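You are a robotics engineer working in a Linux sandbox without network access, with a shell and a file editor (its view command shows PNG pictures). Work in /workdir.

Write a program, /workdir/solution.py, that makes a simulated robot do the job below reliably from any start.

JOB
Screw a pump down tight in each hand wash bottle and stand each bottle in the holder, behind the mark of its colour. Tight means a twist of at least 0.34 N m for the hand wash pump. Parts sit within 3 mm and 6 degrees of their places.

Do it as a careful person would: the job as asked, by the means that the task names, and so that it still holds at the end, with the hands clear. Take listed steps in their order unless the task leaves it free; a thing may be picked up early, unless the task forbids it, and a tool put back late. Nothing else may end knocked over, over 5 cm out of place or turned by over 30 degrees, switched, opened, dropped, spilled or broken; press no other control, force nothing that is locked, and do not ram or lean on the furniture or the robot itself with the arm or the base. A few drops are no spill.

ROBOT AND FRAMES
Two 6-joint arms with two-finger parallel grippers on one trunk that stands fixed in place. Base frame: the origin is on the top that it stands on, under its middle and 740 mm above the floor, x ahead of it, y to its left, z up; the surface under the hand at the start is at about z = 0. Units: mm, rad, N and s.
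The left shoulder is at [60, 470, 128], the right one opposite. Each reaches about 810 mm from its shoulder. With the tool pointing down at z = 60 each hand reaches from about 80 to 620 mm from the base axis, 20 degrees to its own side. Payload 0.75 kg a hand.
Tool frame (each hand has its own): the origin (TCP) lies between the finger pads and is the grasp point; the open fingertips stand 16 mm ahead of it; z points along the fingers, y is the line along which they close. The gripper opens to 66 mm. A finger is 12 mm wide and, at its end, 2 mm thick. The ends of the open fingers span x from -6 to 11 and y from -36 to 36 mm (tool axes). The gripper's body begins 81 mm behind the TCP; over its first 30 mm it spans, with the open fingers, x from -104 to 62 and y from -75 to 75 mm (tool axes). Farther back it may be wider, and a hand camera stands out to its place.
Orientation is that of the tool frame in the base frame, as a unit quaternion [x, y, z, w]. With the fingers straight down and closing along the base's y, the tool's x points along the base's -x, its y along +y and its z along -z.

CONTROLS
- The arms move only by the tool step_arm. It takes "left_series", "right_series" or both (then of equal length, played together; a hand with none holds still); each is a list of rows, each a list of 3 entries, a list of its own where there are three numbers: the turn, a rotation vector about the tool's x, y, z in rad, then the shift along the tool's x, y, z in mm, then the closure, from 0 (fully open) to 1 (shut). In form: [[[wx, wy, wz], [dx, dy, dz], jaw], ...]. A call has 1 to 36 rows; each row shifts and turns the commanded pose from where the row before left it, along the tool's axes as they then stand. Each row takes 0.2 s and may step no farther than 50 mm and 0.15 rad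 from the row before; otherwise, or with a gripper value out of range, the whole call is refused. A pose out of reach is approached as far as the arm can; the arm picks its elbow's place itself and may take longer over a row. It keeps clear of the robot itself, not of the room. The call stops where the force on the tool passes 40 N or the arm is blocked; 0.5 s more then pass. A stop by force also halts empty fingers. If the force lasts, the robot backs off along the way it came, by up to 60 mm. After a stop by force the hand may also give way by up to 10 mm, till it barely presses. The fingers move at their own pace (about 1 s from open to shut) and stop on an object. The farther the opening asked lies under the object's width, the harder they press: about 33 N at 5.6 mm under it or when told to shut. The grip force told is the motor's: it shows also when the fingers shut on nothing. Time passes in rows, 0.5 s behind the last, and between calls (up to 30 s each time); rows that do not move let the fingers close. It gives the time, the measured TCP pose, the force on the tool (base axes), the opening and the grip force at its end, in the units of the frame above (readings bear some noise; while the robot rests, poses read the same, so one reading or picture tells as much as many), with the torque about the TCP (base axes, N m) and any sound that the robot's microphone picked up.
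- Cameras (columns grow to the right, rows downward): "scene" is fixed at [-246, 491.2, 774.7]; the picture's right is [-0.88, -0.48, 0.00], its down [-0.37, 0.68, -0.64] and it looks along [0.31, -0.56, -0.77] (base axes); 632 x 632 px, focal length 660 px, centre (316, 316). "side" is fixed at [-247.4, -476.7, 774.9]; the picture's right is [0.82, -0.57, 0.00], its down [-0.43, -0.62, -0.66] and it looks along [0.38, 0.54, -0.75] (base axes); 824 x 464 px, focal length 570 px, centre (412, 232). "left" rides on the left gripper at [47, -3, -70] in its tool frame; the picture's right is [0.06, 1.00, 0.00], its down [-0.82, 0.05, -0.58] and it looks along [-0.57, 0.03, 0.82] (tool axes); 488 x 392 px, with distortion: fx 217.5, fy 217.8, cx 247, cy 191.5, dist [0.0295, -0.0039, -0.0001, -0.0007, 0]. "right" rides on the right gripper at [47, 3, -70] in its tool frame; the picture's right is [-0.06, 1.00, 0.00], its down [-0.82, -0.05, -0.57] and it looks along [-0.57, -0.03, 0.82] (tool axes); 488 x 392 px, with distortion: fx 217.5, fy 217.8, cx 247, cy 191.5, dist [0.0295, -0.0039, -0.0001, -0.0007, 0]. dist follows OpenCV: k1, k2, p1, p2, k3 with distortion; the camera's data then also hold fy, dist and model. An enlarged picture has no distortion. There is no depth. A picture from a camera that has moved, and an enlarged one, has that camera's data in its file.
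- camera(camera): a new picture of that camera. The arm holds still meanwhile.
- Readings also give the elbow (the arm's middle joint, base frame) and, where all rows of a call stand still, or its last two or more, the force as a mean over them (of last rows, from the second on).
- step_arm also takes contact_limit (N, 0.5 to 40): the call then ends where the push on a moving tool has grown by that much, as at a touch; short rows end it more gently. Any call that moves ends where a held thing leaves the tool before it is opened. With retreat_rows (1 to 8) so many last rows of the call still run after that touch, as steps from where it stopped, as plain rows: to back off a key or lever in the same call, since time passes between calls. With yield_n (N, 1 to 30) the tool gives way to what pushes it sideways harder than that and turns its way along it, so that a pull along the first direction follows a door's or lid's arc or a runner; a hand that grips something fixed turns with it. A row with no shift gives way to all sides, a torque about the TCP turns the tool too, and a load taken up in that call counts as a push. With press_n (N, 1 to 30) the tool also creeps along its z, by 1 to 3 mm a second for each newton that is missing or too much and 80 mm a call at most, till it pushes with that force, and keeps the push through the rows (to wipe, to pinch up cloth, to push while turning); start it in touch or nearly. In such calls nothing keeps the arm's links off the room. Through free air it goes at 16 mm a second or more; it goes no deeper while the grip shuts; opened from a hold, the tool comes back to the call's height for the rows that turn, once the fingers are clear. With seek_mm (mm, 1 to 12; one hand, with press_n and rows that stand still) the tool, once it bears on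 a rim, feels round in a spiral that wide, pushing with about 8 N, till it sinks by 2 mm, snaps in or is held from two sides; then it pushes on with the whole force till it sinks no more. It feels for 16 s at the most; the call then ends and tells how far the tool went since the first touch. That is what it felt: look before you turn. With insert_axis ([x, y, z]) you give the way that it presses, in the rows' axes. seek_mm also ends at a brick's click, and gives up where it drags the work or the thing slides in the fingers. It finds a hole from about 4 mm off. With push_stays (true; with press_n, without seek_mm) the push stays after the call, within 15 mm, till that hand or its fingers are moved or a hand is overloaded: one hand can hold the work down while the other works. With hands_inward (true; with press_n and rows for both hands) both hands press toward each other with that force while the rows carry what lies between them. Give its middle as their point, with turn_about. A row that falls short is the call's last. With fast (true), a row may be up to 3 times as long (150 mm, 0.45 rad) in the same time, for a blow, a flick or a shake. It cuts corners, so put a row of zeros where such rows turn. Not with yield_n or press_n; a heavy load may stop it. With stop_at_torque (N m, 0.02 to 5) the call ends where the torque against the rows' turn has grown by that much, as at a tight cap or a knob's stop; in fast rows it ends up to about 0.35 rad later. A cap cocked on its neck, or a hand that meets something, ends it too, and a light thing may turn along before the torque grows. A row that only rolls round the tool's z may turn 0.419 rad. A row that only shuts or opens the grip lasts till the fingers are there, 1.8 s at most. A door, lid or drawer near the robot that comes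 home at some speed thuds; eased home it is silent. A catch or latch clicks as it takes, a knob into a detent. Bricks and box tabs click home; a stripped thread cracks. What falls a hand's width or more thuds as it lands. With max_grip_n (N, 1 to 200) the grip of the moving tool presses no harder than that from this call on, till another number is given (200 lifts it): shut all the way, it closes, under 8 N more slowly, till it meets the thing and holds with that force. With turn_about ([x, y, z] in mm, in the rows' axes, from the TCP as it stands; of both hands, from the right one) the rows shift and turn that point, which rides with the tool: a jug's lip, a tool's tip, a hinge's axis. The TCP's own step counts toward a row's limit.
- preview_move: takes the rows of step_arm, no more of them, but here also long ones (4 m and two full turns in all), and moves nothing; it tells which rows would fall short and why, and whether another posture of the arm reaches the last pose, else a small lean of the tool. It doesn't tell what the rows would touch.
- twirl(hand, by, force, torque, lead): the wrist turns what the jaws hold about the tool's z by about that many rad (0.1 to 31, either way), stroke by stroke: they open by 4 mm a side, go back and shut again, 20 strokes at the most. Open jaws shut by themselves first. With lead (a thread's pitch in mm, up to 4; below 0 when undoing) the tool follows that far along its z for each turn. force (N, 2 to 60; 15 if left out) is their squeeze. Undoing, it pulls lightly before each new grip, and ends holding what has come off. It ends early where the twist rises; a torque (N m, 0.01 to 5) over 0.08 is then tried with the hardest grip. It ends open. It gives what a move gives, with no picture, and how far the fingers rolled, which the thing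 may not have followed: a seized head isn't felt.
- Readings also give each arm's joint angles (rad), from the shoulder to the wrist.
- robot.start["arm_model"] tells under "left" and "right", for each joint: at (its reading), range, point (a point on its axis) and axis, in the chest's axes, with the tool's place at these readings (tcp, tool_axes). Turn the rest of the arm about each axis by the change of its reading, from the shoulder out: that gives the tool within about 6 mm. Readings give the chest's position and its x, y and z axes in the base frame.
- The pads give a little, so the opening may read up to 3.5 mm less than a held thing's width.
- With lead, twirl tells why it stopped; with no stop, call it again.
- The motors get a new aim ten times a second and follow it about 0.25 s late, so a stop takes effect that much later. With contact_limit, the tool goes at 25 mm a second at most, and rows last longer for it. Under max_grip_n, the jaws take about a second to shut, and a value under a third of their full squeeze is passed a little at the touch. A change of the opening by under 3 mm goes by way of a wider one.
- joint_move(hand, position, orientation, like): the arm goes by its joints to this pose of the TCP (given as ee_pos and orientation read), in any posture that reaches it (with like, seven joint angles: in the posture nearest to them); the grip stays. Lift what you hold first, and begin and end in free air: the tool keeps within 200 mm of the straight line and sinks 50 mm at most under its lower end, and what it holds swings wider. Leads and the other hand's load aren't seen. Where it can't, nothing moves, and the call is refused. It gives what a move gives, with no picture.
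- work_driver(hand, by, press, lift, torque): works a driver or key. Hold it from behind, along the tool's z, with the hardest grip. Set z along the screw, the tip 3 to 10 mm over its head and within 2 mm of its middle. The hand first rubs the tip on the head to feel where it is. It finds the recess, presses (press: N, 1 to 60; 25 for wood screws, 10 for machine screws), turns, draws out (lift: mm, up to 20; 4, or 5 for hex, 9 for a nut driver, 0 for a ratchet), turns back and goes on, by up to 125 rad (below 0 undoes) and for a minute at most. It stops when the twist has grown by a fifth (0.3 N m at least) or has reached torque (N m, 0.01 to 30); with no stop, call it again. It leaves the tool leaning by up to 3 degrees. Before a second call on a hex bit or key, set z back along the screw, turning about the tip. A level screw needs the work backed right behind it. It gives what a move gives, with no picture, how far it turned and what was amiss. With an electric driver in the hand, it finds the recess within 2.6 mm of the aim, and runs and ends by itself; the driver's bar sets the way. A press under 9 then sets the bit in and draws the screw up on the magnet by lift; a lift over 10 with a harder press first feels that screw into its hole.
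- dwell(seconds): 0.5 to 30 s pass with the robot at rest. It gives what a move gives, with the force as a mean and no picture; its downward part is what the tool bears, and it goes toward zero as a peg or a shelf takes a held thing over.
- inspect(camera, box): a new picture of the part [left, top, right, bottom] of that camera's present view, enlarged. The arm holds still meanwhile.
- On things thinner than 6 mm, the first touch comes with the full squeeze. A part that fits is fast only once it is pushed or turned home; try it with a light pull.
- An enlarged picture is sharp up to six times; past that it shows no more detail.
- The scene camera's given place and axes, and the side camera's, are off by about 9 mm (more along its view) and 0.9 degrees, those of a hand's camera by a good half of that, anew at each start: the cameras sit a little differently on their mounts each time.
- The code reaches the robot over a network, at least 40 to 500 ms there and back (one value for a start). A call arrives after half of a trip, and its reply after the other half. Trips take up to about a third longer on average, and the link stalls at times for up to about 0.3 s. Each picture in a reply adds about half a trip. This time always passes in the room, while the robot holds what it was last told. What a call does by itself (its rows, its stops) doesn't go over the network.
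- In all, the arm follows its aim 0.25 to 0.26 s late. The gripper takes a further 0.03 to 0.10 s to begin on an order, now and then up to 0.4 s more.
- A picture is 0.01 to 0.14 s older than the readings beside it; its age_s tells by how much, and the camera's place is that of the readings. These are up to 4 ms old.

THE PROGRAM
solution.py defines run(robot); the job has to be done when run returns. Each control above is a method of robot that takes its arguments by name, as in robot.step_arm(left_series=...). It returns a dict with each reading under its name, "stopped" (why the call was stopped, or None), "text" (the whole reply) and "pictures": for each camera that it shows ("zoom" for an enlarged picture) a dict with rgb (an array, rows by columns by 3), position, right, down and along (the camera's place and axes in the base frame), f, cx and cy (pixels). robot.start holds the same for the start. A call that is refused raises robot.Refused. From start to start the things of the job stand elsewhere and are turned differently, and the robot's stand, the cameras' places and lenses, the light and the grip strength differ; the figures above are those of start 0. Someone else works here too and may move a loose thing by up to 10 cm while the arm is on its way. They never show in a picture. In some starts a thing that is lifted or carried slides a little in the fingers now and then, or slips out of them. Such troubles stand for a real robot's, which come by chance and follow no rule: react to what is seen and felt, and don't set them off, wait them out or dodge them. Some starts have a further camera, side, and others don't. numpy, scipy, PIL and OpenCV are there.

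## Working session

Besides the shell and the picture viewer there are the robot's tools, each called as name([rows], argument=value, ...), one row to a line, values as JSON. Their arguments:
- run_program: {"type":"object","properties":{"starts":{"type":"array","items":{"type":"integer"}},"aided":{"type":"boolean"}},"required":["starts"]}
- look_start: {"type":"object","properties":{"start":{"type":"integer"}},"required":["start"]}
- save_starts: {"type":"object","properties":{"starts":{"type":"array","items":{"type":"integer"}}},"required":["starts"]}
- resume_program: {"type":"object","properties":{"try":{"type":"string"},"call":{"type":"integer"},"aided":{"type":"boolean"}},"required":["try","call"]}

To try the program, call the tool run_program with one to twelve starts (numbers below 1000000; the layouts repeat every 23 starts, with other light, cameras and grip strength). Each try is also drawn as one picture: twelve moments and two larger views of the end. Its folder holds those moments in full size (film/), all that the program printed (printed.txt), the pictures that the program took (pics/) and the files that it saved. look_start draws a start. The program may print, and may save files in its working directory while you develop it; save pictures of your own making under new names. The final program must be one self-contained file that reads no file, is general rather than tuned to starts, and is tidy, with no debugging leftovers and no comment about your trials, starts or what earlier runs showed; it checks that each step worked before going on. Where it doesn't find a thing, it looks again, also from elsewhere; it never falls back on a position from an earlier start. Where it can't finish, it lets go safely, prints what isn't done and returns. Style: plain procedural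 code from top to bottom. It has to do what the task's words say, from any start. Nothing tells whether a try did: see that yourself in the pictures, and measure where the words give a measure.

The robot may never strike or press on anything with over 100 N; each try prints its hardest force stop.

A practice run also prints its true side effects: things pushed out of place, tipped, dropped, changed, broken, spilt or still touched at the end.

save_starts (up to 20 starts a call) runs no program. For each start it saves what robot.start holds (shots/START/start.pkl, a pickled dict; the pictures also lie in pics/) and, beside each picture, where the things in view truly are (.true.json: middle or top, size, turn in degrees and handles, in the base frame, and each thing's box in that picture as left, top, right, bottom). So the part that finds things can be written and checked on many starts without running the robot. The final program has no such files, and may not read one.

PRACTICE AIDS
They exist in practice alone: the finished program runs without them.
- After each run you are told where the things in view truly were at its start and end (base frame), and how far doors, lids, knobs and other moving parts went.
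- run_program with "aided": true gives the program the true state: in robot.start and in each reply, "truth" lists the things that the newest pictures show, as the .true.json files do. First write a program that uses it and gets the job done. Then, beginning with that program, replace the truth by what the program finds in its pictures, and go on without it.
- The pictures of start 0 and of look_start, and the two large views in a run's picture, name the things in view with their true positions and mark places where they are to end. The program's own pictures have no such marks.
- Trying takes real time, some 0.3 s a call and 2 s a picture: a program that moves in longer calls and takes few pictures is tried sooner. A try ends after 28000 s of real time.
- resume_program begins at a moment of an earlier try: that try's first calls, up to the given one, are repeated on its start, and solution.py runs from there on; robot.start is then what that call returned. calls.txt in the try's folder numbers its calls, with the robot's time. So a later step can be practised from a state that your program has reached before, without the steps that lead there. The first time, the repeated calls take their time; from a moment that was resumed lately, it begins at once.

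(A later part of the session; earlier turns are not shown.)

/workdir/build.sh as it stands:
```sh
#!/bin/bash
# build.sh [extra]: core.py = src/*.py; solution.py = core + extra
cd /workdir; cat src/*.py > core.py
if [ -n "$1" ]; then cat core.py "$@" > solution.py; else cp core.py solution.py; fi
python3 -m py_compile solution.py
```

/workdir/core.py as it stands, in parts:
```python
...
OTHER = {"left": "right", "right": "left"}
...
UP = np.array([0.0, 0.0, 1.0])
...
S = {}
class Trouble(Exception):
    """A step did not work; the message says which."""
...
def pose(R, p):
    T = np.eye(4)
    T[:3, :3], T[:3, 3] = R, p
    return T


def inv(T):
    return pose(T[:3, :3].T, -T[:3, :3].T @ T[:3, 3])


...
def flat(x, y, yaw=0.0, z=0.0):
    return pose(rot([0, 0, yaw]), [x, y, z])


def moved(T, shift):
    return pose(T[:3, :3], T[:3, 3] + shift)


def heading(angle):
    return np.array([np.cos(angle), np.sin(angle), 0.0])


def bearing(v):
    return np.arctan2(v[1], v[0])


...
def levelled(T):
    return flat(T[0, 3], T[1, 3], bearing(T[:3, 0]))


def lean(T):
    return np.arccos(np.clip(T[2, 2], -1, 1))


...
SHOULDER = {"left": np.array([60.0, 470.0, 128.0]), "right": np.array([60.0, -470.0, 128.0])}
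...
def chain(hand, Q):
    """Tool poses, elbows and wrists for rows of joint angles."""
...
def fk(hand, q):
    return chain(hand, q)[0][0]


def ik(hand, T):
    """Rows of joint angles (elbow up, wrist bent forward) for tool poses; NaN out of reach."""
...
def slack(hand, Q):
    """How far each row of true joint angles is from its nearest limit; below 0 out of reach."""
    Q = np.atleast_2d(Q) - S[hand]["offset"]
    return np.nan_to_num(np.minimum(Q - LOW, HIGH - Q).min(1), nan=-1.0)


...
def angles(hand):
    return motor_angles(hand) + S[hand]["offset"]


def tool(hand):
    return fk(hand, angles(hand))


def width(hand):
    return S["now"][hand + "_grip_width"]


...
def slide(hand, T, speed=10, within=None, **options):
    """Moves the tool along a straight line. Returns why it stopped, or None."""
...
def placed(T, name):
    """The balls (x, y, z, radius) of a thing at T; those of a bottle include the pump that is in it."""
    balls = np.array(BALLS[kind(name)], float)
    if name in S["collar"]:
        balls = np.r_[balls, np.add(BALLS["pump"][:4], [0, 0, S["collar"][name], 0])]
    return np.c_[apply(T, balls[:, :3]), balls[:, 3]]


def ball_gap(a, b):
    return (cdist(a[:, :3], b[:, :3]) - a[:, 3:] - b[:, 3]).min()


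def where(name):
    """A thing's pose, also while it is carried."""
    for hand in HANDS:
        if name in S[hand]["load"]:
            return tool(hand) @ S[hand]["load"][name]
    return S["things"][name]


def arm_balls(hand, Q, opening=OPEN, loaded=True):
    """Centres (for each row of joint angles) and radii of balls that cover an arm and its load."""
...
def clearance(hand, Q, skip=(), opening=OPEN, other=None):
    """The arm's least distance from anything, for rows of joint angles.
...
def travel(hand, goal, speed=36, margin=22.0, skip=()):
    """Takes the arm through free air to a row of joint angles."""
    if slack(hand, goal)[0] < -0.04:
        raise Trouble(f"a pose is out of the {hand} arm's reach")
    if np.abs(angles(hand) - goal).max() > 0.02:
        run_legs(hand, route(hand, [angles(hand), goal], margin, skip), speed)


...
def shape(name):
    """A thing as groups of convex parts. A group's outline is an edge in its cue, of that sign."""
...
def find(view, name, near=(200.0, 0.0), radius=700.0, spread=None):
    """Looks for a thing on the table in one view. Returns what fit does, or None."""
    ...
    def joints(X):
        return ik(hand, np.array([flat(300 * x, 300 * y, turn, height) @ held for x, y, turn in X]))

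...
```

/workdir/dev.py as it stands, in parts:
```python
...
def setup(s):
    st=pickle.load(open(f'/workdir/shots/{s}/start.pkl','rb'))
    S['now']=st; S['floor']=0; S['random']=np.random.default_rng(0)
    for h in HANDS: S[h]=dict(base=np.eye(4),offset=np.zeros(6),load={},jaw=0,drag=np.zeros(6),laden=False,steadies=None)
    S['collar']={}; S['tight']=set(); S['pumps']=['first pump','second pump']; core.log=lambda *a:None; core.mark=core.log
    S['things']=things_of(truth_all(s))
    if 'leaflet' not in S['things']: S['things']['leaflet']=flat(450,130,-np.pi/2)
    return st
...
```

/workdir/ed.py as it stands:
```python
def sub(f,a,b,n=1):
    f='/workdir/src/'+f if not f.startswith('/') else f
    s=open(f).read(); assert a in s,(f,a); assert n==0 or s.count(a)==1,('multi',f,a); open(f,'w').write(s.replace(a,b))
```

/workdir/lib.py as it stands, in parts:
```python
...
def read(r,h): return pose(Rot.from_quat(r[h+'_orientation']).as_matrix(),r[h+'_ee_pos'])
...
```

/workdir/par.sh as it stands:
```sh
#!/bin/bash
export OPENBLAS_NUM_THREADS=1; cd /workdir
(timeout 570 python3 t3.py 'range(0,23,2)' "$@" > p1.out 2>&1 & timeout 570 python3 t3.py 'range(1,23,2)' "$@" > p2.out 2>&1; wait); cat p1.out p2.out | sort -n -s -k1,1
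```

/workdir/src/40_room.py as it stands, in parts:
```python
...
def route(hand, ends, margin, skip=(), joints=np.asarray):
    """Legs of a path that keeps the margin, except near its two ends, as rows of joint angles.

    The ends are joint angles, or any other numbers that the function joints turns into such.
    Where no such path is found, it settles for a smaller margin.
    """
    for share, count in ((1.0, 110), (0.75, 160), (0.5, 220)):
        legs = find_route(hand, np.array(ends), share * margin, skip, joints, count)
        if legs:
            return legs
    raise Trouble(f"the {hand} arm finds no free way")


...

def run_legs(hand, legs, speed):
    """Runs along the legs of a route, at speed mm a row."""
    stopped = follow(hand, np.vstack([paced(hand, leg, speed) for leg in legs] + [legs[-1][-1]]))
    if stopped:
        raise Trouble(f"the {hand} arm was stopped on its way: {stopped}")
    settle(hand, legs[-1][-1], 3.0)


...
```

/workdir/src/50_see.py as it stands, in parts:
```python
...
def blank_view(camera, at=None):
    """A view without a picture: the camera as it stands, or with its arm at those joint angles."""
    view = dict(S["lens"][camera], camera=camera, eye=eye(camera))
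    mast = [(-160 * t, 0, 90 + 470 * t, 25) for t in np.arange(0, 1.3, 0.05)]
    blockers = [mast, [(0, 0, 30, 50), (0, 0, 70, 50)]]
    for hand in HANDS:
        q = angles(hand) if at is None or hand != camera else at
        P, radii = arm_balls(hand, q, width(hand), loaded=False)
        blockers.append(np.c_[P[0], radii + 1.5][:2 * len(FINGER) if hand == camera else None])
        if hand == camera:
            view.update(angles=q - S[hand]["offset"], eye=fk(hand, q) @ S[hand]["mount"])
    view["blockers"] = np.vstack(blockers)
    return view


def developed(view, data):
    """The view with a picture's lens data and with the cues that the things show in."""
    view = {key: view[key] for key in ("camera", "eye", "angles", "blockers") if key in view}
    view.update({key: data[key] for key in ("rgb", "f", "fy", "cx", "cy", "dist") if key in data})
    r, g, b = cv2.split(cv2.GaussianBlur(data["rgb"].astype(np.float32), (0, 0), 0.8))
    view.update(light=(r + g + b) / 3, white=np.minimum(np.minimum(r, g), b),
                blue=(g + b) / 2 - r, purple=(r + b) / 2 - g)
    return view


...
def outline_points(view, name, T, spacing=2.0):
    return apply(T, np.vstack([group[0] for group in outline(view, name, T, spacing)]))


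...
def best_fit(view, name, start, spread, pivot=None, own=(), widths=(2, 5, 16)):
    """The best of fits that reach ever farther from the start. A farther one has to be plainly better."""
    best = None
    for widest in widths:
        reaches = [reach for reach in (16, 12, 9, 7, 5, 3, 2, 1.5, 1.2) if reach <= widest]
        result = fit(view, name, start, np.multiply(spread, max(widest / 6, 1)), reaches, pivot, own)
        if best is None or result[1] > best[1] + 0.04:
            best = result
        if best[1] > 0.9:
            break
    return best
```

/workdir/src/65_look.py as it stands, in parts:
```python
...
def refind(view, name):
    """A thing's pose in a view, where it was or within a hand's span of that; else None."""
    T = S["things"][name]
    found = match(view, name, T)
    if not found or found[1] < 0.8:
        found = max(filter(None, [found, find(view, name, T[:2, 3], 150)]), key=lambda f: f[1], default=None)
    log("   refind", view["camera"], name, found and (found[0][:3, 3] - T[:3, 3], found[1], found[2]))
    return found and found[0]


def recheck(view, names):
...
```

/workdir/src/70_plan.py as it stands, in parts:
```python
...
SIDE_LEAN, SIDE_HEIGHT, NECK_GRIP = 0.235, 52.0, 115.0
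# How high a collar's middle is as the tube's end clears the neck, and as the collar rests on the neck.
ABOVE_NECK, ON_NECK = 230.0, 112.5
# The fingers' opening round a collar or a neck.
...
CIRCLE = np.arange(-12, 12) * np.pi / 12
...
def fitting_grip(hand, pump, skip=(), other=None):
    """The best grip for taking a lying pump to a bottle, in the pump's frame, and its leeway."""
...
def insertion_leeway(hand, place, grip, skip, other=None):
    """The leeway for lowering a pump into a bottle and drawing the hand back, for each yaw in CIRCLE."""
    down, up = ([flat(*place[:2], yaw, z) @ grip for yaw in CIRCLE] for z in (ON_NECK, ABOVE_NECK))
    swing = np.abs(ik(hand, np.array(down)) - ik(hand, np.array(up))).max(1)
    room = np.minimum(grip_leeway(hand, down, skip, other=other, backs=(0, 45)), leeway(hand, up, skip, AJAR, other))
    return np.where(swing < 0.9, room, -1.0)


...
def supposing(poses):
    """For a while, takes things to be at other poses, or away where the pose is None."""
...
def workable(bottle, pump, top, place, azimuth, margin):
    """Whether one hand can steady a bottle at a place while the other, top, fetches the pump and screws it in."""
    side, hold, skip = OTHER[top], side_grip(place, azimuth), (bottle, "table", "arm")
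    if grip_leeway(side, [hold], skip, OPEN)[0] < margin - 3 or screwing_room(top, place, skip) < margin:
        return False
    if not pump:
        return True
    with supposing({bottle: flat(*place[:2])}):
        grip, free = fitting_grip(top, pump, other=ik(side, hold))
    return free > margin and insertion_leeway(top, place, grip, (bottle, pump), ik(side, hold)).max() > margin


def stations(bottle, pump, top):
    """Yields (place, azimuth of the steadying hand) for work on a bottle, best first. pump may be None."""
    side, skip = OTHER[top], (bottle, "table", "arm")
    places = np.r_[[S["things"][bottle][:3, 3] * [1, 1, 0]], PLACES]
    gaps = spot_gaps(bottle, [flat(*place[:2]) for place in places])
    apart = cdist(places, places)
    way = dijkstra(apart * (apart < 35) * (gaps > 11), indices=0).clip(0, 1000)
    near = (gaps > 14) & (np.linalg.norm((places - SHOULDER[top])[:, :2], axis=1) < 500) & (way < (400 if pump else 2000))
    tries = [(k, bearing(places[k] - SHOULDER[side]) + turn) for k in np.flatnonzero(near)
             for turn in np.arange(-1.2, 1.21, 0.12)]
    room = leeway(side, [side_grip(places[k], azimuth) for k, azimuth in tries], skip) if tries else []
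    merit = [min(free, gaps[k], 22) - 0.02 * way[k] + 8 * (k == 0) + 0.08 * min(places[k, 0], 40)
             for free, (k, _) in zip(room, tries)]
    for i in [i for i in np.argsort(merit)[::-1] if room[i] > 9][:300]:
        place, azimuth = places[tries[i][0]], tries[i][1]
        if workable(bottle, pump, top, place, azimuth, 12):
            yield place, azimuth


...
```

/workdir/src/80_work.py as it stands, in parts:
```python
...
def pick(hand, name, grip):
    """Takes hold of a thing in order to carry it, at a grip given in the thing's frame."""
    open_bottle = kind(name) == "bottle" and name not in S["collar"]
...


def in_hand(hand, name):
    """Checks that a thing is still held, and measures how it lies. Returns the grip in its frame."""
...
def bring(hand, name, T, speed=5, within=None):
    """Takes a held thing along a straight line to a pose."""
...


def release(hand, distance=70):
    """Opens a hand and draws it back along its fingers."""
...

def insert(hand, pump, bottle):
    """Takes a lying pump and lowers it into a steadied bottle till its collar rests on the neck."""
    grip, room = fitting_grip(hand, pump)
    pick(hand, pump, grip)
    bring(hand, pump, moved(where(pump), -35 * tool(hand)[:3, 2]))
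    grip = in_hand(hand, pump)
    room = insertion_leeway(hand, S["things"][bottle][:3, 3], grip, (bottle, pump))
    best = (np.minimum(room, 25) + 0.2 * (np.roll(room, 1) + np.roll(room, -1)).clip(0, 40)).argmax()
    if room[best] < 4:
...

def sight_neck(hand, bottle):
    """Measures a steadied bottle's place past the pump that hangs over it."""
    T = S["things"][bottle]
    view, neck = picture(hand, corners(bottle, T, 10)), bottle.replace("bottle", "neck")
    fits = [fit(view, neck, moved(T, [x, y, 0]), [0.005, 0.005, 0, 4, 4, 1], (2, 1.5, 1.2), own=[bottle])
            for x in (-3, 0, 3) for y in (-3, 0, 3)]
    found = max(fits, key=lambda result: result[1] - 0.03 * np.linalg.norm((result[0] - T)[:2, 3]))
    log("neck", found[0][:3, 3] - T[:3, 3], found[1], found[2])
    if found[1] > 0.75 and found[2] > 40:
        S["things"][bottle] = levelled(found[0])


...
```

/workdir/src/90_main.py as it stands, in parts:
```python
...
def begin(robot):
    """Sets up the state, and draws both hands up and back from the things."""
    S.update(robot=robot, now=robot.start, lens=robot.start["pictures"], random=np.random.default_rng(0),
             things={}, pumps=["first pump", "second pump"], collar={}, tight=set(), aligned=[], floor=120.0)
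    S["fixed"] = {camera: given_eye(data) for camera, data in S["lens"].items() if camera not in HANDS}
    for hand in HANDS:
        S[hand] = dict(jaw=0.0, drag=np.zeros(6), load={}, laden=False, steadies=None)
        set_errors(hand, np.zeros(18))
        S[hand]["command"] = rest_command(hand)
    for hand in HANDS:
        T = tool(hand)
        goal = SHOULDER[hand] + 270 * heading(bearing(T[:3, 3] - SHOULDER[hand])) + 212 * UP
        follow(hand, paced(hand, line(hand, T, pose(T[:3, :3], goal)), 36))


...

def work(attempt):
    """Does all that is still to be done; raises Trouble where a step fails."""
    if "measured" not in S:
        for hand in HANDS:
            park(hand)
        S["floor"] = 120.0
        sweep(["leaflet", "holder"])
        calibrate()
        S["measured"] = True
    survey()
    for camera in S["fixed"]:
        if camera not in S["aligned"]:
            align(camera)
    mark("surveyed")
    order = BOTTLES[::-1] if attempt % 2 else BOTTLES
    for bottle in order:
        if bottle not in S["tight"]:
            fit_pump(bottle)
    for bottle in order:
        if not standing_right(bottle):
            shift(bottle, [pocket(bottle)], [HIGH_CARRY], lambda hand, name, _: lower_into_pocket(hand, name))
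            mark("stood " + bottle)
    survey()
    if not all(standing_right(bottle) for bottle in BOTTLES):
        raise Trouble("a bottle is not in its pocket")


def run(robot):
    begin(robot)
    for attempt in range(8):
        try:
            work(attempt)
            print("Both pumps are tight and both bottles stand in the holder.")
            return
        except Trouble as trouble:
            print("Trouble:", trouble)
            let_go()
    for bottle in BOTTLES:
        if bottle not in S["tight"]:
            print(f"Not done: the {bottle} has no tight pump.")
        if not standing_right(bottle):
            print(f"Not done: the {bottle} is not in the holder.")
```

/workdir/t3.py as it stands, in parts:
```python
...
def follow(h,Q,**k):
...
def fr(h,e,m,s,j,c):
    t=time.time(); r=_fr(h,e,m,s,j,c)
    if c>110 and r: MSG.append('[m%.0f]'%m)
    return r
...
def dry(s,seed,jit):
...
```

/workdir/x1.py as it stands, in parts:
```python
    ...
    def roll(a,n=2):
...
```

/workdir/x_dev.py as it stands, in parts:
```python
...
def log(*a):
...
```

View /workdir/v/a.png

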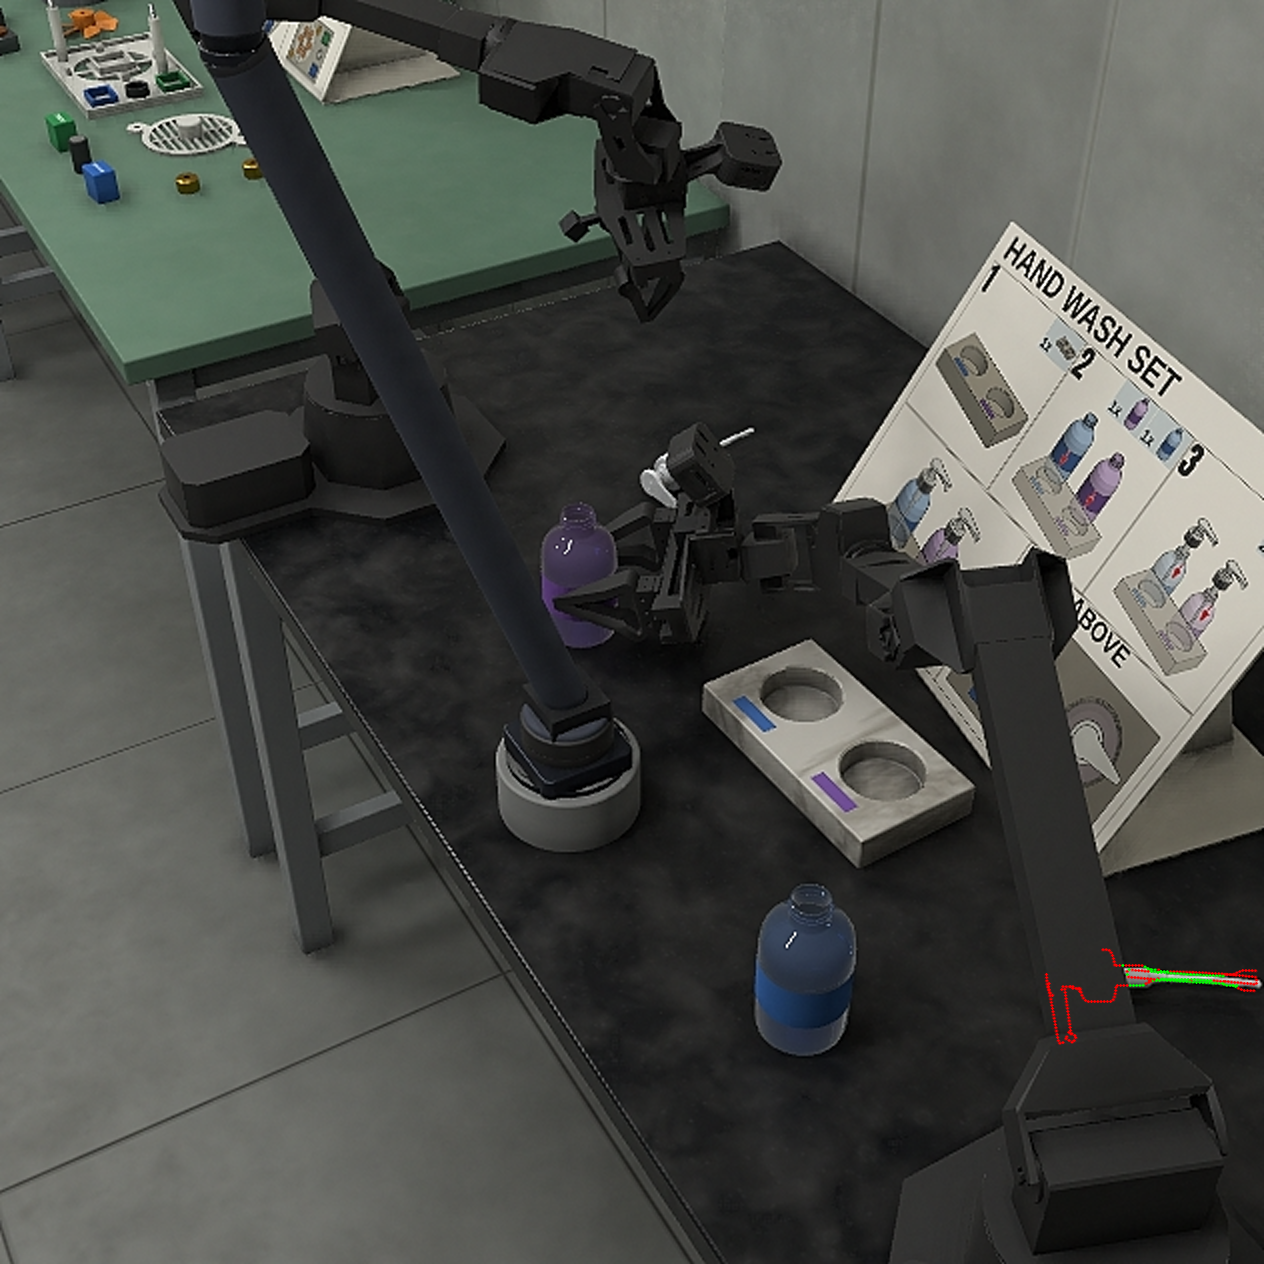

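```bash
cd /workdir && cat ed.py; head -c 1500 t2.py; cat > t.py <<'E'
from ed import sub
sub('50_see.py','''    view.update(light=(r + g + b) / 3, white=np.minimum(np.minimum(r, g), b),
                blue=(g + b) / 2 - r, purple=(r + b) / 2 - g)''','''    white = 1.7 * np.minimum(np.minimum(r, g), b) - 0.7 * np.maximum(np.maximum(r, g), b)
    view.update(light=(r + g + b) / 3, white=np.maximum(white, 0), blue=(g + b) / 2 - r, purple=(r + b) / 2 - g)''')
sub('50_see.py','''        if hand == camera:
            view.update(''','''        elbow = chain(hand, q)[1][0]
        blockers.append([(*SHOULDER[hand] + t * (elbow - SHOULDER[hand]), 40) for t in (0, 0.12, 0.25, 0.37)])
        blockers.append([(*SHOULDER[hand][:2], 40, 70)])
        if hand == camera:
            view.update(''')
sub('50_see.py','result[1] > best[1] + 0.04','result[1] > best[1] + 0.1')
sub('65_look.py','''    if not found or found[1] < 0.8:
        found = max(filter(None, [found, find(view, name, T[:2, 3], 150)]), key=lambda f: f[1], default=None)
''','''    if not found or found[1] < 0.8:
        other = find(view, name, T[:2, 3], 150)
        plain = other and other[1] * other[2] > 0.5 * len(outline_points(view, name, other[0]))
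        if plain and (not found or other[1] > found[1]):
            found = other
''')
s=open('src/80_work.py').read()
a=s.index('def insert(hand'); b=s.index('def sight_neck')
s=s[:a]+'''def sink(hand, pump, T):
    """Lowers a held pump gently to a pose. Returns whether it got there upright."""
    if not slide(hand, T @ inv(S[hand]["load"][pump]), 5, contact_limit=15):
        follow(hand, ik(hand, T @ inv(S[hand]["load"][pump])).repeat(2, 0), contact_limit=15)
    in_hand(hand, pump)
    off = (where(pump) - T)[:3, 3]
    return np.linalg.norm(off) < 7 and off[2] < 4 and lean(where(pump)) < 0.12


def seat(hand, pump, T):
    """Gets the collar of a pump that is at T over the neck, circling on the rim if it rests there."""
    bring(hand, pump, T, 3, within=0.8)
    aim = moved(T, (ON_RIM - 3.5 - T[2, 3]) * UP) @ inv(S[hand]["load"][pump])
    slide(hand, aim, 3)
    for radius in (1.5, 2.5, 3.5, 4.5, 3.0, None):
        in_hand(hand, pump)
        here = where(pump)
        if here[2, 3] < ON_RIM - 2:
            bring(hand, pump, moved(here, (ON_NECK - here[2, 3]) * UP), 2)
            return True
        if not radius or lean(here) > 0.12:
            return False
        log("circle", radius)
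        follow(hand, ik(hand, [moved(aim, radius * heading(angle)) for angle in np.arange(0, 7.5, 0.45)]))


def insert(hand, pump, bottle):
    """Takes a lying pump and lowers it into a steadied bottle till its collar rests on the neck."""
    grip, room = fitting_grip(hand, pump)
    pick(hand, pump, grip)
    bring(hand, pump, moved(where(pump), -35 * tool(hand)[:3, 2]))
    grip = in_hand(hand, pump)
    room = insertion_leeway(hand, S["things"][bottle][:3, 3], grip, (bottle, pump))
    best = (np.minimum(room, 25) + 0.2 * (np.roll(room, 1) + np.roll(room, -1)).clip(0, 40)).argmax()
    if room[best] < 4:
        raise Trouble(f"the {hand} hand has no room over the {bottle}")

    def over(height):
        """The pump's pose at a height; higher up it is the bent tube's end that is amid the neck."""
        T = flat(*S["things"][bottle][:2, 3], CIRCLE[best], height)
        return moved(T, -3 * (height > 170) * T[:3, 0])

    travel(hand, ik(hand, over(ABOVE_NECK) @ grip)[0], 30)
    for _ in range(3):
        in_hand(hand, pump)
        sight_neck(hand, bottle)
        bring(hand, pump, over(ABOVE_NECK - 10), within=1.5)
        if all(sink(hand, pump, over(height)) for height in (198, 150)) and seat(hand, pump, over(ON_RIM + 5)):
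            S["collar"][bottle] = ON_NECK
            S["things"][bottle] = levelled(where(pump))
            S[hand]["load"] = {}
            S["pumps"].remove(pump)
            del S["things"][pump]
            return release(hand, 45)
        bring(hand, pump, moved(where(pump), (ABOVE_NECK - where(pump)[2, 3]) * UP))
        in_hand(hand, pump)
        bring(hand, pump, over(ABOVE_NECK))
    raise Trouble(f"the {pump} does not go into the {bottle}")


'''+s[b:]
open('src/80_work.py','w').write(s)
sub('70_plan.py','''# How high a collar's middle is as the tube's end clears the neck, and as the collar rests on the neck.
ABOVE_NECK, ON_NECK = 230.0, 112.5''','''# How high a collar's middle is as the tube clears the neck, as it meets the rim and as it rests on the thread.
ABOVE_NECK, ON_RIM, ON_NECK = 230.0, 119.7, 112.5''')
E
python3 t.py && ./build.sh && OPENBLAS_NUM_THREADS=1 python3 t3.py '[7]' 0
```

```text
def sub(f,a,b,n=1):
    f='/workdir/src/'+f if not f.startswith('/') else f
    s=open(f).read(); assert a in s,(f,a); assert n==0 or s.count(a)==1,('multi',f,a); open(f,'w').write(s.replace(a,b))
from dev import *
from mont import mont
def refine(v):
    names=[n for n in S['things']]; pts=[];uvs=[]
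    for n in names:
        f=find(v,n,S['things'][n][:2,3],70)
        if f:
            X=np.vstack([outline(v,f[0],p,10)[0] for p,_,_ in shape(n)])
            if kind(n)=='leaflet' and abs(where(n)[1,3]-130)<1: continue
            T=S['things'][n]
            if kind(n)=='pump': X=X[:, :]*[0,0,1]
            pts.append(apply(T,X)); uvs.append(pixels(v,apply(f[0],X)))
    P=np.vstack(pts); U=np.vstack(uvs); e0=v['eye'].copy()
    def r(d):
        v['eye']=e0@twist(d); return np.r_[(pixels(v,P)-U).ravel(),d/([.016]*3+[9,9,15])*3]
    r(least_squares(r,np.zeros(6),loss='soft_l1').x)
ims=[]
for s,c,h in ((6,'scene','left'),(7,'scene','left'),(7,'scene','right'),(7,'side','left'),(4,'scene','right'),(8,'scene','left')):
    st=setup(s); setup_cams(st)
    v=developed(blank_view(c),st['pictures'][c]); refine(v); k=3
    im=cv2.resize(v['rgb'][...,::-1],None,fx=k,fy=k,interpolation=cv2.INTER_CUBIC); im=np.clip(im*2.3,0,255).astype(np.uint8)
    sx,sy=SHOULDER[h][:2]
    def dots(P,col):
        for u in pixels(v,P): cv2.circle(im,tuple(((u+.5)*k).astype(int).tolist()),1,col,-1)
    dots(rings((105,0,sx,sy),(105,20,sx,sy)),(0,255,0)); dots(rings((62,20,sx,sy),(62,80,sx,sy)),(0,0,255))
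    B=oblong(sx-140,sy,60,50,68)[[0,1,3,2,0]]
    for a,b in zip(B,B[1:]): dots(np.linspace(a,b,20),(255,255,0))
    dots(np.linspace([-80,-560,0],[-80,560,0],200),(0,255,255))
    q=angles(h);7 ST(295,-150) | [m7] | blue r h8 (295,-150) | FAIL the right arm finds no free way @fit_pump>insert>travel>route jump 0.13 sim 70s cpu 16s
```

```bash
cd /workdir && cat > t.py <<'E'
from ed import sub
sub('80_work.py','''    if not slide(hand, T @ inv(S[hand]["load"][pump]), 5, contact_limit=15):
        follow(hand, ik(hand, T @ inv(S[hand]["load"][pump])).repeat(2, 0), contact_limit=15)
''','''    slide(hand, T @ inv(S[hand]["load"][pump]), 5, contact_limit=15)
''')
E
python3 t.py; ./build.sh; cat > t.py <<'E'
from t3 import *
import t3
setup(7); print({n:(T[:3,3].round(),np.degrees(bearing(T[:3,2] if 'pump' in n else T[:3,0])).round()) for n,T in S['things'].items()})
_r=core.route
def r(h,ends,m,skip=(),joints=np.asarray):
    try: return _r(h,ends,m,skip,joints)
    except Trouble:
        if joints is np.asarray:
            print('ends',ends,[fk(h,e)[:3,3] for e in ends],clearance(h,np.array(ends),skip,32))
            for sk in (['arm'],['leaflet'],['blue bottle'],['table'],['holder']): print(sk,clearance(h,np.linspace(*ends,15),sk,32))
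            print('other',tool(OTHER[h])[:3,3],chain(OTHER[h],angles(OTHER[h]))[1:], [where(n) for n in S[h]['load']])
        raise
core.route=r
dry(7,0,False)
E
OPENBLAS_NUM_THREADS=1 python3 t.py
```

```text
{'blue bottle': (array([68., 93.,  0.]), np.float64(0.0)), 'purple bottle': (array([ 65., 215.,   0.]), np.float64(0.0)), 'first pump': (array([163., -80.,  15.]), np.float64(163.0)), 'second pump': (array([192., 395.,  15.]), np.float64(133.0)), 'holder': (array([220., 145.,   0.]), np.float64(-88.0)), 'leaflet': (array([450., 130.,   0.]), np.float64(-90.0))}
ends [array([ 1.59,  0.39,  1.74, -0.5 ,  1.23,  2.11]), array([0.49, 0.24, 1.58, 1.  , 1.73, 1.18])] [array([143.83, -74.48,  51.27]), array([ 301.46, -152.08,  232.88])] [-4.95 13.02]
['arm'] [17.52 17.28  8.48 10.24 17.13 18.86 19.81 23.18 29.19 25.08 18.38 10.44  4.15  0.   13.02]
['leaflet'] [ -4.95 -10.03  -5.16  -9.41 -19.74 -28.64 -34.43 -36.43 -17.38  -3.42   4.44   5.68   4.15   0.    13.02]
['blue bottle'] [ -4.95 -10.03  -5.16  -9.41 -19.74 -28.64 -34.43 -36.43 -17.38  -3.42   4.44   5.68  19.5   40.7   58.89]
['table'] [ -4.95 -10.03  -5.16  -9.41 -19.74 -28.64 -34.43 -36.43 -17.38  -3.42   4.44   5.68   4.15   0.    13.02]
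['holder'] [ -4.95 -10.03  -5.16  -9.41 -19.74 -28.64 -34.43 -36.43 -17.38  -3.42   4.44   5.68   4.15   0.    13.02]
other [ 295. -150.   52.] (array([[137.25, 231.19, 302.79]]), array([[204.88,  22.14,  98.52]])) [array([[ -0.28,  -0.09,  -0.96, 146.58],
       [ -0.91,  -0.28,   0.29, -75.32],
       [ -0.3 ,   0.96,  -0.  ,  46.  ],
       [  0.  ,   0.  ,   0.  ,   1.  ]])]
7 ST(295,-150) | [m7] | blue r h8 (295,-150) | FAIL the right arm finds no free way @fit_pump>insert>travel>r>route jump 0.13 sim 70s cpu 18s
```

```bash
cd /workdir && cat > t.py <<'E'
from ed import sub
sub('70_plan.py','''    with supposing({bottle: flat(*place[:2])}):
        grip, free = fitting_grip(top, pump, other=ik(side, hold))
    return free > margin and insertion_leeway(top, place, grip, (bottle, pump), ik(side, hold)).max() > margin
''','''    T, other = S["things"][pump], ik(side, hold)
    with supposing({bottle: flat(*place[:2])}):
        grip, free = fitting_grip(top, pump, other=other)
    lifted = np.vstack([placed(moved(T, -back * (T @ grip)[:3, 2]), pump) for back in (0, 40, 80)])
    centres, radii = arm_balls(side, other)
    free = min(free, ball_gap(lifted, np.c_[centres[0], radii]) - 5)
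    return free > margin and insertion_leeway(top, place, grip, (bottle, pump), other).max() > margin
''')
sub('70_plan.py','''             for free, (k, _) in zip(room, tries)]''','''             + S["random"].uniform(0, 4 * S["setbacks"]) for free, (k, _) in zip(room, tries)]''')
sub('90_main.py','aligned=[], floor=120.0)','aligned=[], floor=120.0,\n             setbacks=0)')
sub('90_main.py','def work(attempt):','def work():')
sub('90_main.py','if attempt % 2 else','if S["setbacks"] % 2 else')
sub('90_main.py','''    for attempt in range(8):
        try:
            work(attempt)''','''    while S["setbacks"] < 8:
        try:
            work()''')
sub('90_main.py','''            print("Trouble:", trouble)
''','''            print("Trouble:", trouble)
            S["setbacks"] += 1
''')
sub('/workdir/dev.py',"S['collar']={};","S['setbacks']=0; S['collar']={};")
E
python3 t.py; ./build.sh; ./par.sh 0
```

```text
0 ST(265,-240) | blue r h8 (265,-240) | second pump l h8 (70,270) | ST(130,180) | purple l h8 (130,180) | [m16] | blue r h41 (187,12) | purple l h41 (210,-81) | [m7] jump 0.13 sim 532s cpu 36s
1 ST(190,-135) | blue r h8 (190,-135) | ST(10,165) | purple l h8 (10,165) | blue r h41 (226,42) | purple l h41 (220,137) jump 0.14 sim 493s cpu 14s
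2 ST(55,-135) | blue r h8 (55,-135) | [m16] | second pump l h8 (190,330) | ST(40,240) | purple l h8 (40,240) | blue r h41 (185,94) | purple l h41 (193,-1) jump 0.14 sim 550s cpu 18s
3 first pump r h8 (265,-285) | ST(160,-195) | blue r h8 (160,-195) | second pump l h8 (235,285) | ST(40,210) | purple l h8 (40,210) | blue r h41 (207,88) | purple l h41 (217,-7) jump 0.14 sim 545s cpu 27s
4 ST(143,-130) | second pump l h8 (10,285) | ST(250,210) | purple l h8 (250,210) | blue r h41 (143,128) | purple l h41 (159,34) jump 0.13 sim 500s cpu 12s
5 first pump r h8 (250,-270) | ST(40,-255) | blue r h8 (40,-255) | ST(130,150) | purple l h8 (130,150) | blue r h41 (213,-90) | purple l h41 (139,-31) jump 0.14 sim 540s cpu 17s
6 ST(265,-225) | blue r h8 (265,-225) | ST(190,165) | purple l h8 (190,165) | blue r h41 (178,-20) | purple l h41 (160,-114) | [m4] jump 0.14 sim 490s cpu 14s
7 first pump r h8 (310,-150) | ST(100,-60) | blue l h8 (100,-60) | second pump l h8 (250,360) | ST(70,165) | purple l h8 (70,165) | blue l h41 (224,193) | purple l h41 (228,98) jump 0.14 sim 533s cpu 20s
8 first pump r h8 (220,-330) | ST(40,-240) | blue r h8 (40,-240) | [m16] | second pump l h8 (250,315) | ST(100,165) | purple l h8 (100,165) | blue r h41 (187,-10) | purple l h41 (192,-105) jump 0.13 sim 544s cpu 21s
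9 ST(-20,-240) | blue r h8 (-20,-240) | second pump l h8 (220,300) | ST(67,181) | [m16] | blue r h41 (133,8) | purple l h41 (173,-79) jump 0.14 sim 525s cpu 27s
10 first pump r h8 (250,-315) | ST(160,-225) | blue r h8 (160,-225) | second pump l h8 (190,330) | ST(40,240) | purple l h8 (40,240) | blue r h41 (184,71) | purple l h41 (197,-23) jump 0.14 sim 541s cpu 17s
11 first pump r h8 (205,-315) | ST(40,-210) | blue r h8 (40,-210) | second pump l h8 (265,255) | ST(145,135) | purple l h8 (145,135) | blue r h41 (212,-133) | purple l h41 (187,-42) jump 0.14 sim 576s cpu 19s
12 ST(71,-144) | second pump l h8 (235,330) | ST(17,196) | blue r h41 (243,125) | purple l h41 (216,34) jump 0.14 sim 494s cpu 13s
13 ST(220,-165) | blue r h8 (220,-165) | second pump l h8 (265,345) | ST(70,255) | purple l h8 (70,255) | [m16] | blue r h41 (198,113) | purple l h41 (216,19) jump 0.13 sim 513s cpu 14s
14 ST(235,-255) | blue r h8 (235,-255) | second pump l h8 (235,330) | ST(55,180) | purple l h8 (55,180) | blue r h41 (235,87) | purple l h41 (231,-8) jump 0.14 sim 558s cpu 13s
15 ST(235,-255) | blue r h8 (235,-255) | FAIL the right arm finds no free way @fit_pump>insert>travel>route jump 0.14 sim 69s cpu 14s
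16 first pump r h8 (280,-210) | ST(115,-165) | blue r h8 (115,-165) | ST(55,180) | purple l h8 (55,180) | blue l h41 (249,89) | purple l h41 (239,-6) jump 0.14 sim 502s cpu 12s
17 ST(34,-206) | second pump l h8 (280,330) | ST(55,195) | purple l h8 (55,195) | blue r h41 (211,76) | purple l h41 (226,-18) jump 0.14 sim 480s cpu 12s
18 ST(280,-105) | blue r h8 (280,-105) | second pump l h8 (295,360) | ST(220,240) | purple l h8 (220,240) | blue r h41 (162,59) | purple l h41 (164,-36) jump 0.14 sim 513s cpu 14s
19 first pump r h8 (250,-270) | ST(100,-225) | blue r h8 (100,-225) | ST(130,255) | purple l h8 (130,255) | blue r h41 (206,63) | purple l h41 (194,-31) jump 0.14 sim 526s cpu 15s
20 ST(115,-150) | blue r h8 (115,-150) | second pump l h8 (190,330) | ST(40,225) | purple l h8 (40,225) | blue r h41 (205,114) | purple l h41 (240,26) jump 0.14 sim 508s cpu 13s
21 first pump r h8 (250,-225) | ST(40,-195) | blue r h8 (40,-195) | second pump l h8 (265,255) | ST(55,195) | purple l h8 (55,195) | blue r h41 (210,65) | purple l h41 (222,-29) jump 0.14 sim 579s cpu 24s
22 ST(190,-165) | blue r h8 (190,-165) | second pump l h8 (205,315) | ST(40,240) | purple l h8 (40,240) | blue r h41 (202,107) | purple l h41 (181,14) jump 0.14 sim 502s cpu 11s
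```

```bash
cd /workdir && cat > t.py <<'E'
from t3 import *
import t3
L=int(sys.argv[1])
setup(L); print({n:(T[:3,3].round(),np.degrees(bearing(T[:3,2] if 'pump' in n else T[:3,0])).round()) for n,T in S['things'].items()})
_r=core.route
def r(h,ends,m,skip=(),joints=np.asarray):
    try: return _r(h,ends,m,skip,joints)
    except Trouble:
        if joints is np.asarray:
            print('ends',ends,[fk(h,e)[:3,3] for e in ends],clearance(h,np.array(ends),skip,32))
            for sk in (['arm'],['leaflet'],['blue bottle'],['table'],['holder']): print(sk,clearance(h,np.linspace(*ends,15),sk,32))
            print('other',tool(OTHER[h])[:3,3],chain(OTHER[h],angles(OTHER[h]))[1:], [where(n) for n in S[h]['load']])
        raise
core.route=r
dry(L,int(sys.argv[2]),len(sys.argv)>3)
E
cp t.py t4.py; OPENBLAS_NUM_THREADS=1 python3 t4.py 15 0
```

```text
{'blue bottle': (array([   3., -124.,    0.]), np.float64(0.0)), 'purple bottle': (array([ 20., 197.,   0.]), np.float64(0.0)), 'first pump': (array([ 129., -157.,   15.]), np.float64(-133.0)), 'second pump': (array([ 45., 312.,  15.]), np.float64(-158.0)), 'holder': (array([193.,  66.,   0.]), np.float64(-97.0)), 'leaflet': (array([430.,  33.,   0.]), np.float64(-85.0))}
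ends [array([ 1.67, -0.16,  2.54, -0.92,  0.54,  1.6 ]), array([ 0.22, -0.37,  2.23,  0.99,  1.48,  1.28])] [array([ 113.99, -173.31,   49.58]), array([ 239.48, -259.79,  233.29])] [23.77 13.02]
['arm'] [ 25.92  28.79  25.58   3.38 -22.29 -23.19  -7.86  -7.91  -5.4    0.16   8.59   6.78   0.22  -1.69  13.02]
['leaflet'] [ 23.77  -4.59 -16.08 -15.55 -22.29 -23.19  -7.86  -7.91  -5.4    0.16   8.59   6.78   0.22  -1.69  13.02]
['blue bottle'] [ 23.77  -4.59 -16.08 -15.55 -19.06 -13.24  -5.55   4.62  12.17  18.73  30.13  30.41  28.67  46.86  68.6 ]
['table'] [ 23.77  -4.59 -16.08 -15.55 -22.29 -23.19  -7.86  -7.91  -5.4    0.16   8.59   6.78   0.22  -1.69  13.02]
['holder'] [ 23.77  -4.59 -16.08 -15.55 -22.29 -23.19  -7.86  -7.91  -5.4    0.16   8.59   6.78   0.22  -1.69  13.02]
other [ 235. -255.   52.] (array([[162.41, 195.94, 217.17]]), array([[258.87, -62.16,  98.52]])) [array([[   0.7 ,    0.22,   -0.68,  116.24],
       [  -0.65,   -0.2 ,   -0.73, -170.91],
       [  -0.3 ,    0.96,   -0.  ,   44.56],
       [   0.  ,    0.  ,    0.  ,    1.  ]])]
15 ST(235,-255) | blue r h8 (235,-255) | FAIL the right arm finds no free way @fit_pump>insert>travel>r>route jump 0.14 sim 69s cpu 12s
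```

```bash
cd /workdir && cp src/40_room.py old/40_room_prm.py && cat > t.py <<'E'
s=open('src/40_room.py').read()
a=s.index('    for share, count in ((1.0, 110)'); b=s.index('def run_legs')
s=s[:a]+'''    for share, tries in ((1.0, 250), (0.75, 400), (0.5, 900)):
        legs = find_route(hand, np.array(ends), share * margin, skip, joints, tries)
        if legs:
            return legs
    raise Trouble(f"the {hand} arm finds no free way")


def find_route(hand, ends, margin, skip, joints, tries):
    """Grows random trees of free legs from both ends till they meet. Returns the way, shortened, or None."""
    random, size = S["random"], ends.shape[1]
    opening = 32.0 if S[hand]["load"] else width(hand)
    at_ends = clearance(hand, joints(ends), skip, opening) - 2

    def between(a, b):
        return np.linspace(a, b, int(np.abs(b - a).max() / 0.035) + 2)

    def free(a, b):
        X = between(a, b)[::-1]
        Q, need = joints(X), np.minimum(margin, (at_ends + 50 * cdist(X, ends, "chebyshev")).min(1))
        return (slack(hand, Q).min() > -0.05 and np.abs(np.diff(Q, axis=0)).max() < 0.4 and
                all((clearance(hand, Q[k::4], skip, opening) >= need[k::4]).all() for k in range(min(4, len(Q)))))

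    def nearest(tree, point):
        return min(tree, key=lambda way: np.abs((way[-1] - point) * [1, 1, 0.7, 0.5, 0.5, 0.3][:size]).sum())

    def shortened(way):
        if len(way) < 2:
            return way
        return way[:1] + shortened(way[next(k for k in range(len(way))[::-1] if k == 1 or free(way[0], way[k])):])

    trees, way = [[[end]] for end in ends], list(ends) if free(*ends) else None
    for k in range(0 if way else tries):
        aim = ends[0] + np.clip(random.uniform(-0.6, 1.6), 0, 1) * (ends[1] - ends[0])
        aim = aim + random.normal(0, random.uniform(0.15, 0.8), size)
        branch = nearest(trees[k % 2], aim)
        tip = branch[-1] + (aim - branch[-1]) * min(random.uniform(0.1, 0.6) / np.abs(aim - branch[-1]).max(), 1)
        if free(branch[-1], tip):
            trees[k % 2].append(branch + [tip])
            other = nearest(trees[1 - k % 2], tip)
            if free(tip, other[-1]):
                way = (branch + [tip] + other[::-1])[::-1 if k % 2 else 1]
                break
    if not way:
        return None
    for _ in range(4):
        way = shortened([point for a, b in zip(way, way[1:]) for point in np.linspace(a, b, 4)[:3]] + way[-1:])[::-1]
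    return [joints(between(a, b)) for a, b in zip(way, way[1:])]


'''+s[b:]
open('src/40_room.py','w').write(s)
E
python3 t.py; sed -i "s/if c>110 and r/if c>250 and r/" t3.py; ./build.sh; ./par.sh 0
```

```text
0 ST(265,-240) | blue r h8 (265,-240) | second pump l h8 (70,270) | ST(130,180) | purple l h8 (130,180) | blue r h41 (187,12) | purple l h41 (210,-81) jump 0.13 sim 501s cpu 17s
1 ST(190,-135) | blue r h8 (190,-135) | ST(10,165) | purple l h8 (10,165) | blue r h41 (226,42) | purple l h41 (220,137) jump 0.14 sim 493s cpu 12s
2 ST(55,-135) | blue r h8 (55,-135) | second pump l h8 (160,315) | ST(40,240) | purple l h8 (40,240) | blue r h41 (185,94) | purple l h41 (193,-1) jump 0.14 sim 529s cpu 16s
3 first pump r h8 (265,-285) | ST(160,-195) | blue r h8 (160,-195) | second pump l h8 (250,270) | ST(40,210) | purple l h8 (40,210) | blue r h41 (207,88) | purple l h41 (217,-7) jump 0.14 sim 561s cpu 21s
4 ST(143,-130) | second pump l h8 (10,285) | ST(250,210) | purple l h8 (250,210) | blue l h41 (143,128) | purple l h41 (159,34) jump 0.13 sim 478s cpu 11s
5 first pump r h8 (250,-270) | ST(40,-255) | blue r h8 (40,-255) | ST(130,150) | purple l h8 (130,150) | blue r h41 (213,-90) | purple l h41 (139,-31) jump 0.14 sim 544s cpu 15s
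6 ST(265,-225) | blue r h8 (265,-225) | ST(190,165) | purple l h8 (190,165) | blue r h41 (178,-20) | purple l h41 (160,-114) jump 0.13 sim 484s cpu 9s
7 first pump r h8 (310,-150) | ST(100,-60) | blue l h8 (100,-60) | second pump l h8 (205,360) | ST(70,165) | purple l h8 (70,165) | blue l h41 (224,193) | purple l h41 (228,98) jump 0.14 sim 547s cpu 18s
8 first pump r h8 (220,-330) | ST(40,-240) | blue r h8 (40,-240) | second pump l h8 (220,300) | ST(100,165) | purple l h8 (100,165) | blue r h41 (187,-10) | purple l h41 (192,-105) jump 0.13 sim 614s cpu 22s
9 ST(-20,-240) | blue r h8 (-20,-240) | second pump l h8 (205,315) | ST(67,181) | blue r h41 (133,8) | purple l h41 (173,-79) jump 0.13 sim 490s cpu 12s
10 first pump r h8 (250,-315) | ST(160,-225) | blue r h8 (160,-225) | second pump l h8 (190,330) | ST(40,240) | purple l h8 (40,240) | blue r h41 (184,71) | purple l h41 (197,-23) jump 0.13 sim 572s cpu 18s
11 first pump r h8 (205,-315) | ST(40,-210) | blue r h8 (40,-210) | second pump l h8 (145,240) | ST(145,135) | purple l h8 (145,135) | blue r h41 (212,-133) | purple l h41 (187,-42) jump 0.14 sim 566s cpu 18s
12 ST(71,-144) | second pump l h8 (190,330) | ST(17,196) | blue l h41 (243,125) | purple l h41 (216,34) jump 0.14 sim 445s cpu 10s
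13 ST(220,-165) | blue r h8 (220,-165) | second pump l h8 (265,345) | ST(70,255) | purple l h8 (70,255) | blue r h41 (198,113) | purple l h41 (216,19) jump 0.14 sim 528s cpu 13s
14 ST(235,-255) | blue r h8 (235,-255) | second pump l h8 (220,300) | ST(55,180) | purple l h8 (55,180) | blue r h41 (235,87) | purple l h41 (231,-8) jump 0.14 sim 527s cpu 13s
15 ST(235,-255) | blue r h8 (235,-255) | ST(115,255) | purple l h8 (115,255) | blue r h41 (205,112) | purple l h41 (193,18) jump 0.14 sim 501s cpu 12s
16 first pump r h8 (280,-210) | ST(115,-165) | blue r h8 (115,-165) | ST(55,180) | purple l h8 (55,180) | blue r h41 (249,89) | purple l h41 (239,-6) jump 0.14 sim 491s cpu 13s
17 ST(34,-206) | second pump l h8 (205,315) | ST(55,195) | purple l h8 (55,195) | blue r h41 (211,76) | purple l h41 (226,-18) jump 0.13 sim 507s cpu 15s
18 ST(280,-105) | blue r h8 (280,-105) | second pump l h8 (280,330) | ST(220,240) | purple l h8 (220,240) | blue r h41 (162,59) | purple l h41 (164,-36) jump 0.14 sim 539s cpu 16s
19 first pump r h8 (250,-270) | ST(100,-225) | blue r h8 (100,-225) | ST(130,255) | purple l h8 (130,255) | VIA blue r h41 (85,45) | blue l h41 (206,63) | purple l h41 (194,-31) jump 0.14 sim 545s cpu 19s
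20 ST(115,-150) | blue r h8 (115,-150) | second pump l h8 (205,315) | ST(40,225) | purple l h8 (40,225) | blue r h41 (205,114) | purple l h41 (240,26) jump 0.13 sim 520s cpu 26s
21 first pump r h8 (250,-225) | ST(40,-195) | blue r h8 (40,-195) | second pump l h8 (235,285) | ST(55,195) | purple l h8 (55,195) | blue r h41 (210,65) | purple l h41 (222,-29) jump 0.14 sim 577s cpu 34s
22 ST(190,-165) | blue r h8 (190,-165) | second pump l h8 (250,360) | ST(40,240) | purple l h8 (40,240) | blue r h41 (202,107) | purple l h41 (181,14) jump 0.13 sim 526s cpu 16s
```

```bash
cd /workdir && ./build.sh x_dev.py && mkdir -p bg && cp core.py dev.py t3.py bg/ && cd bg && (OPENBLAS_NUM_THREADS=1 nohup sh -c 'for s in 1 2 3; do python3 t3.py "range(23)" $s j; done' > j.out 2>&1 &)
```

```text
(no output)
```

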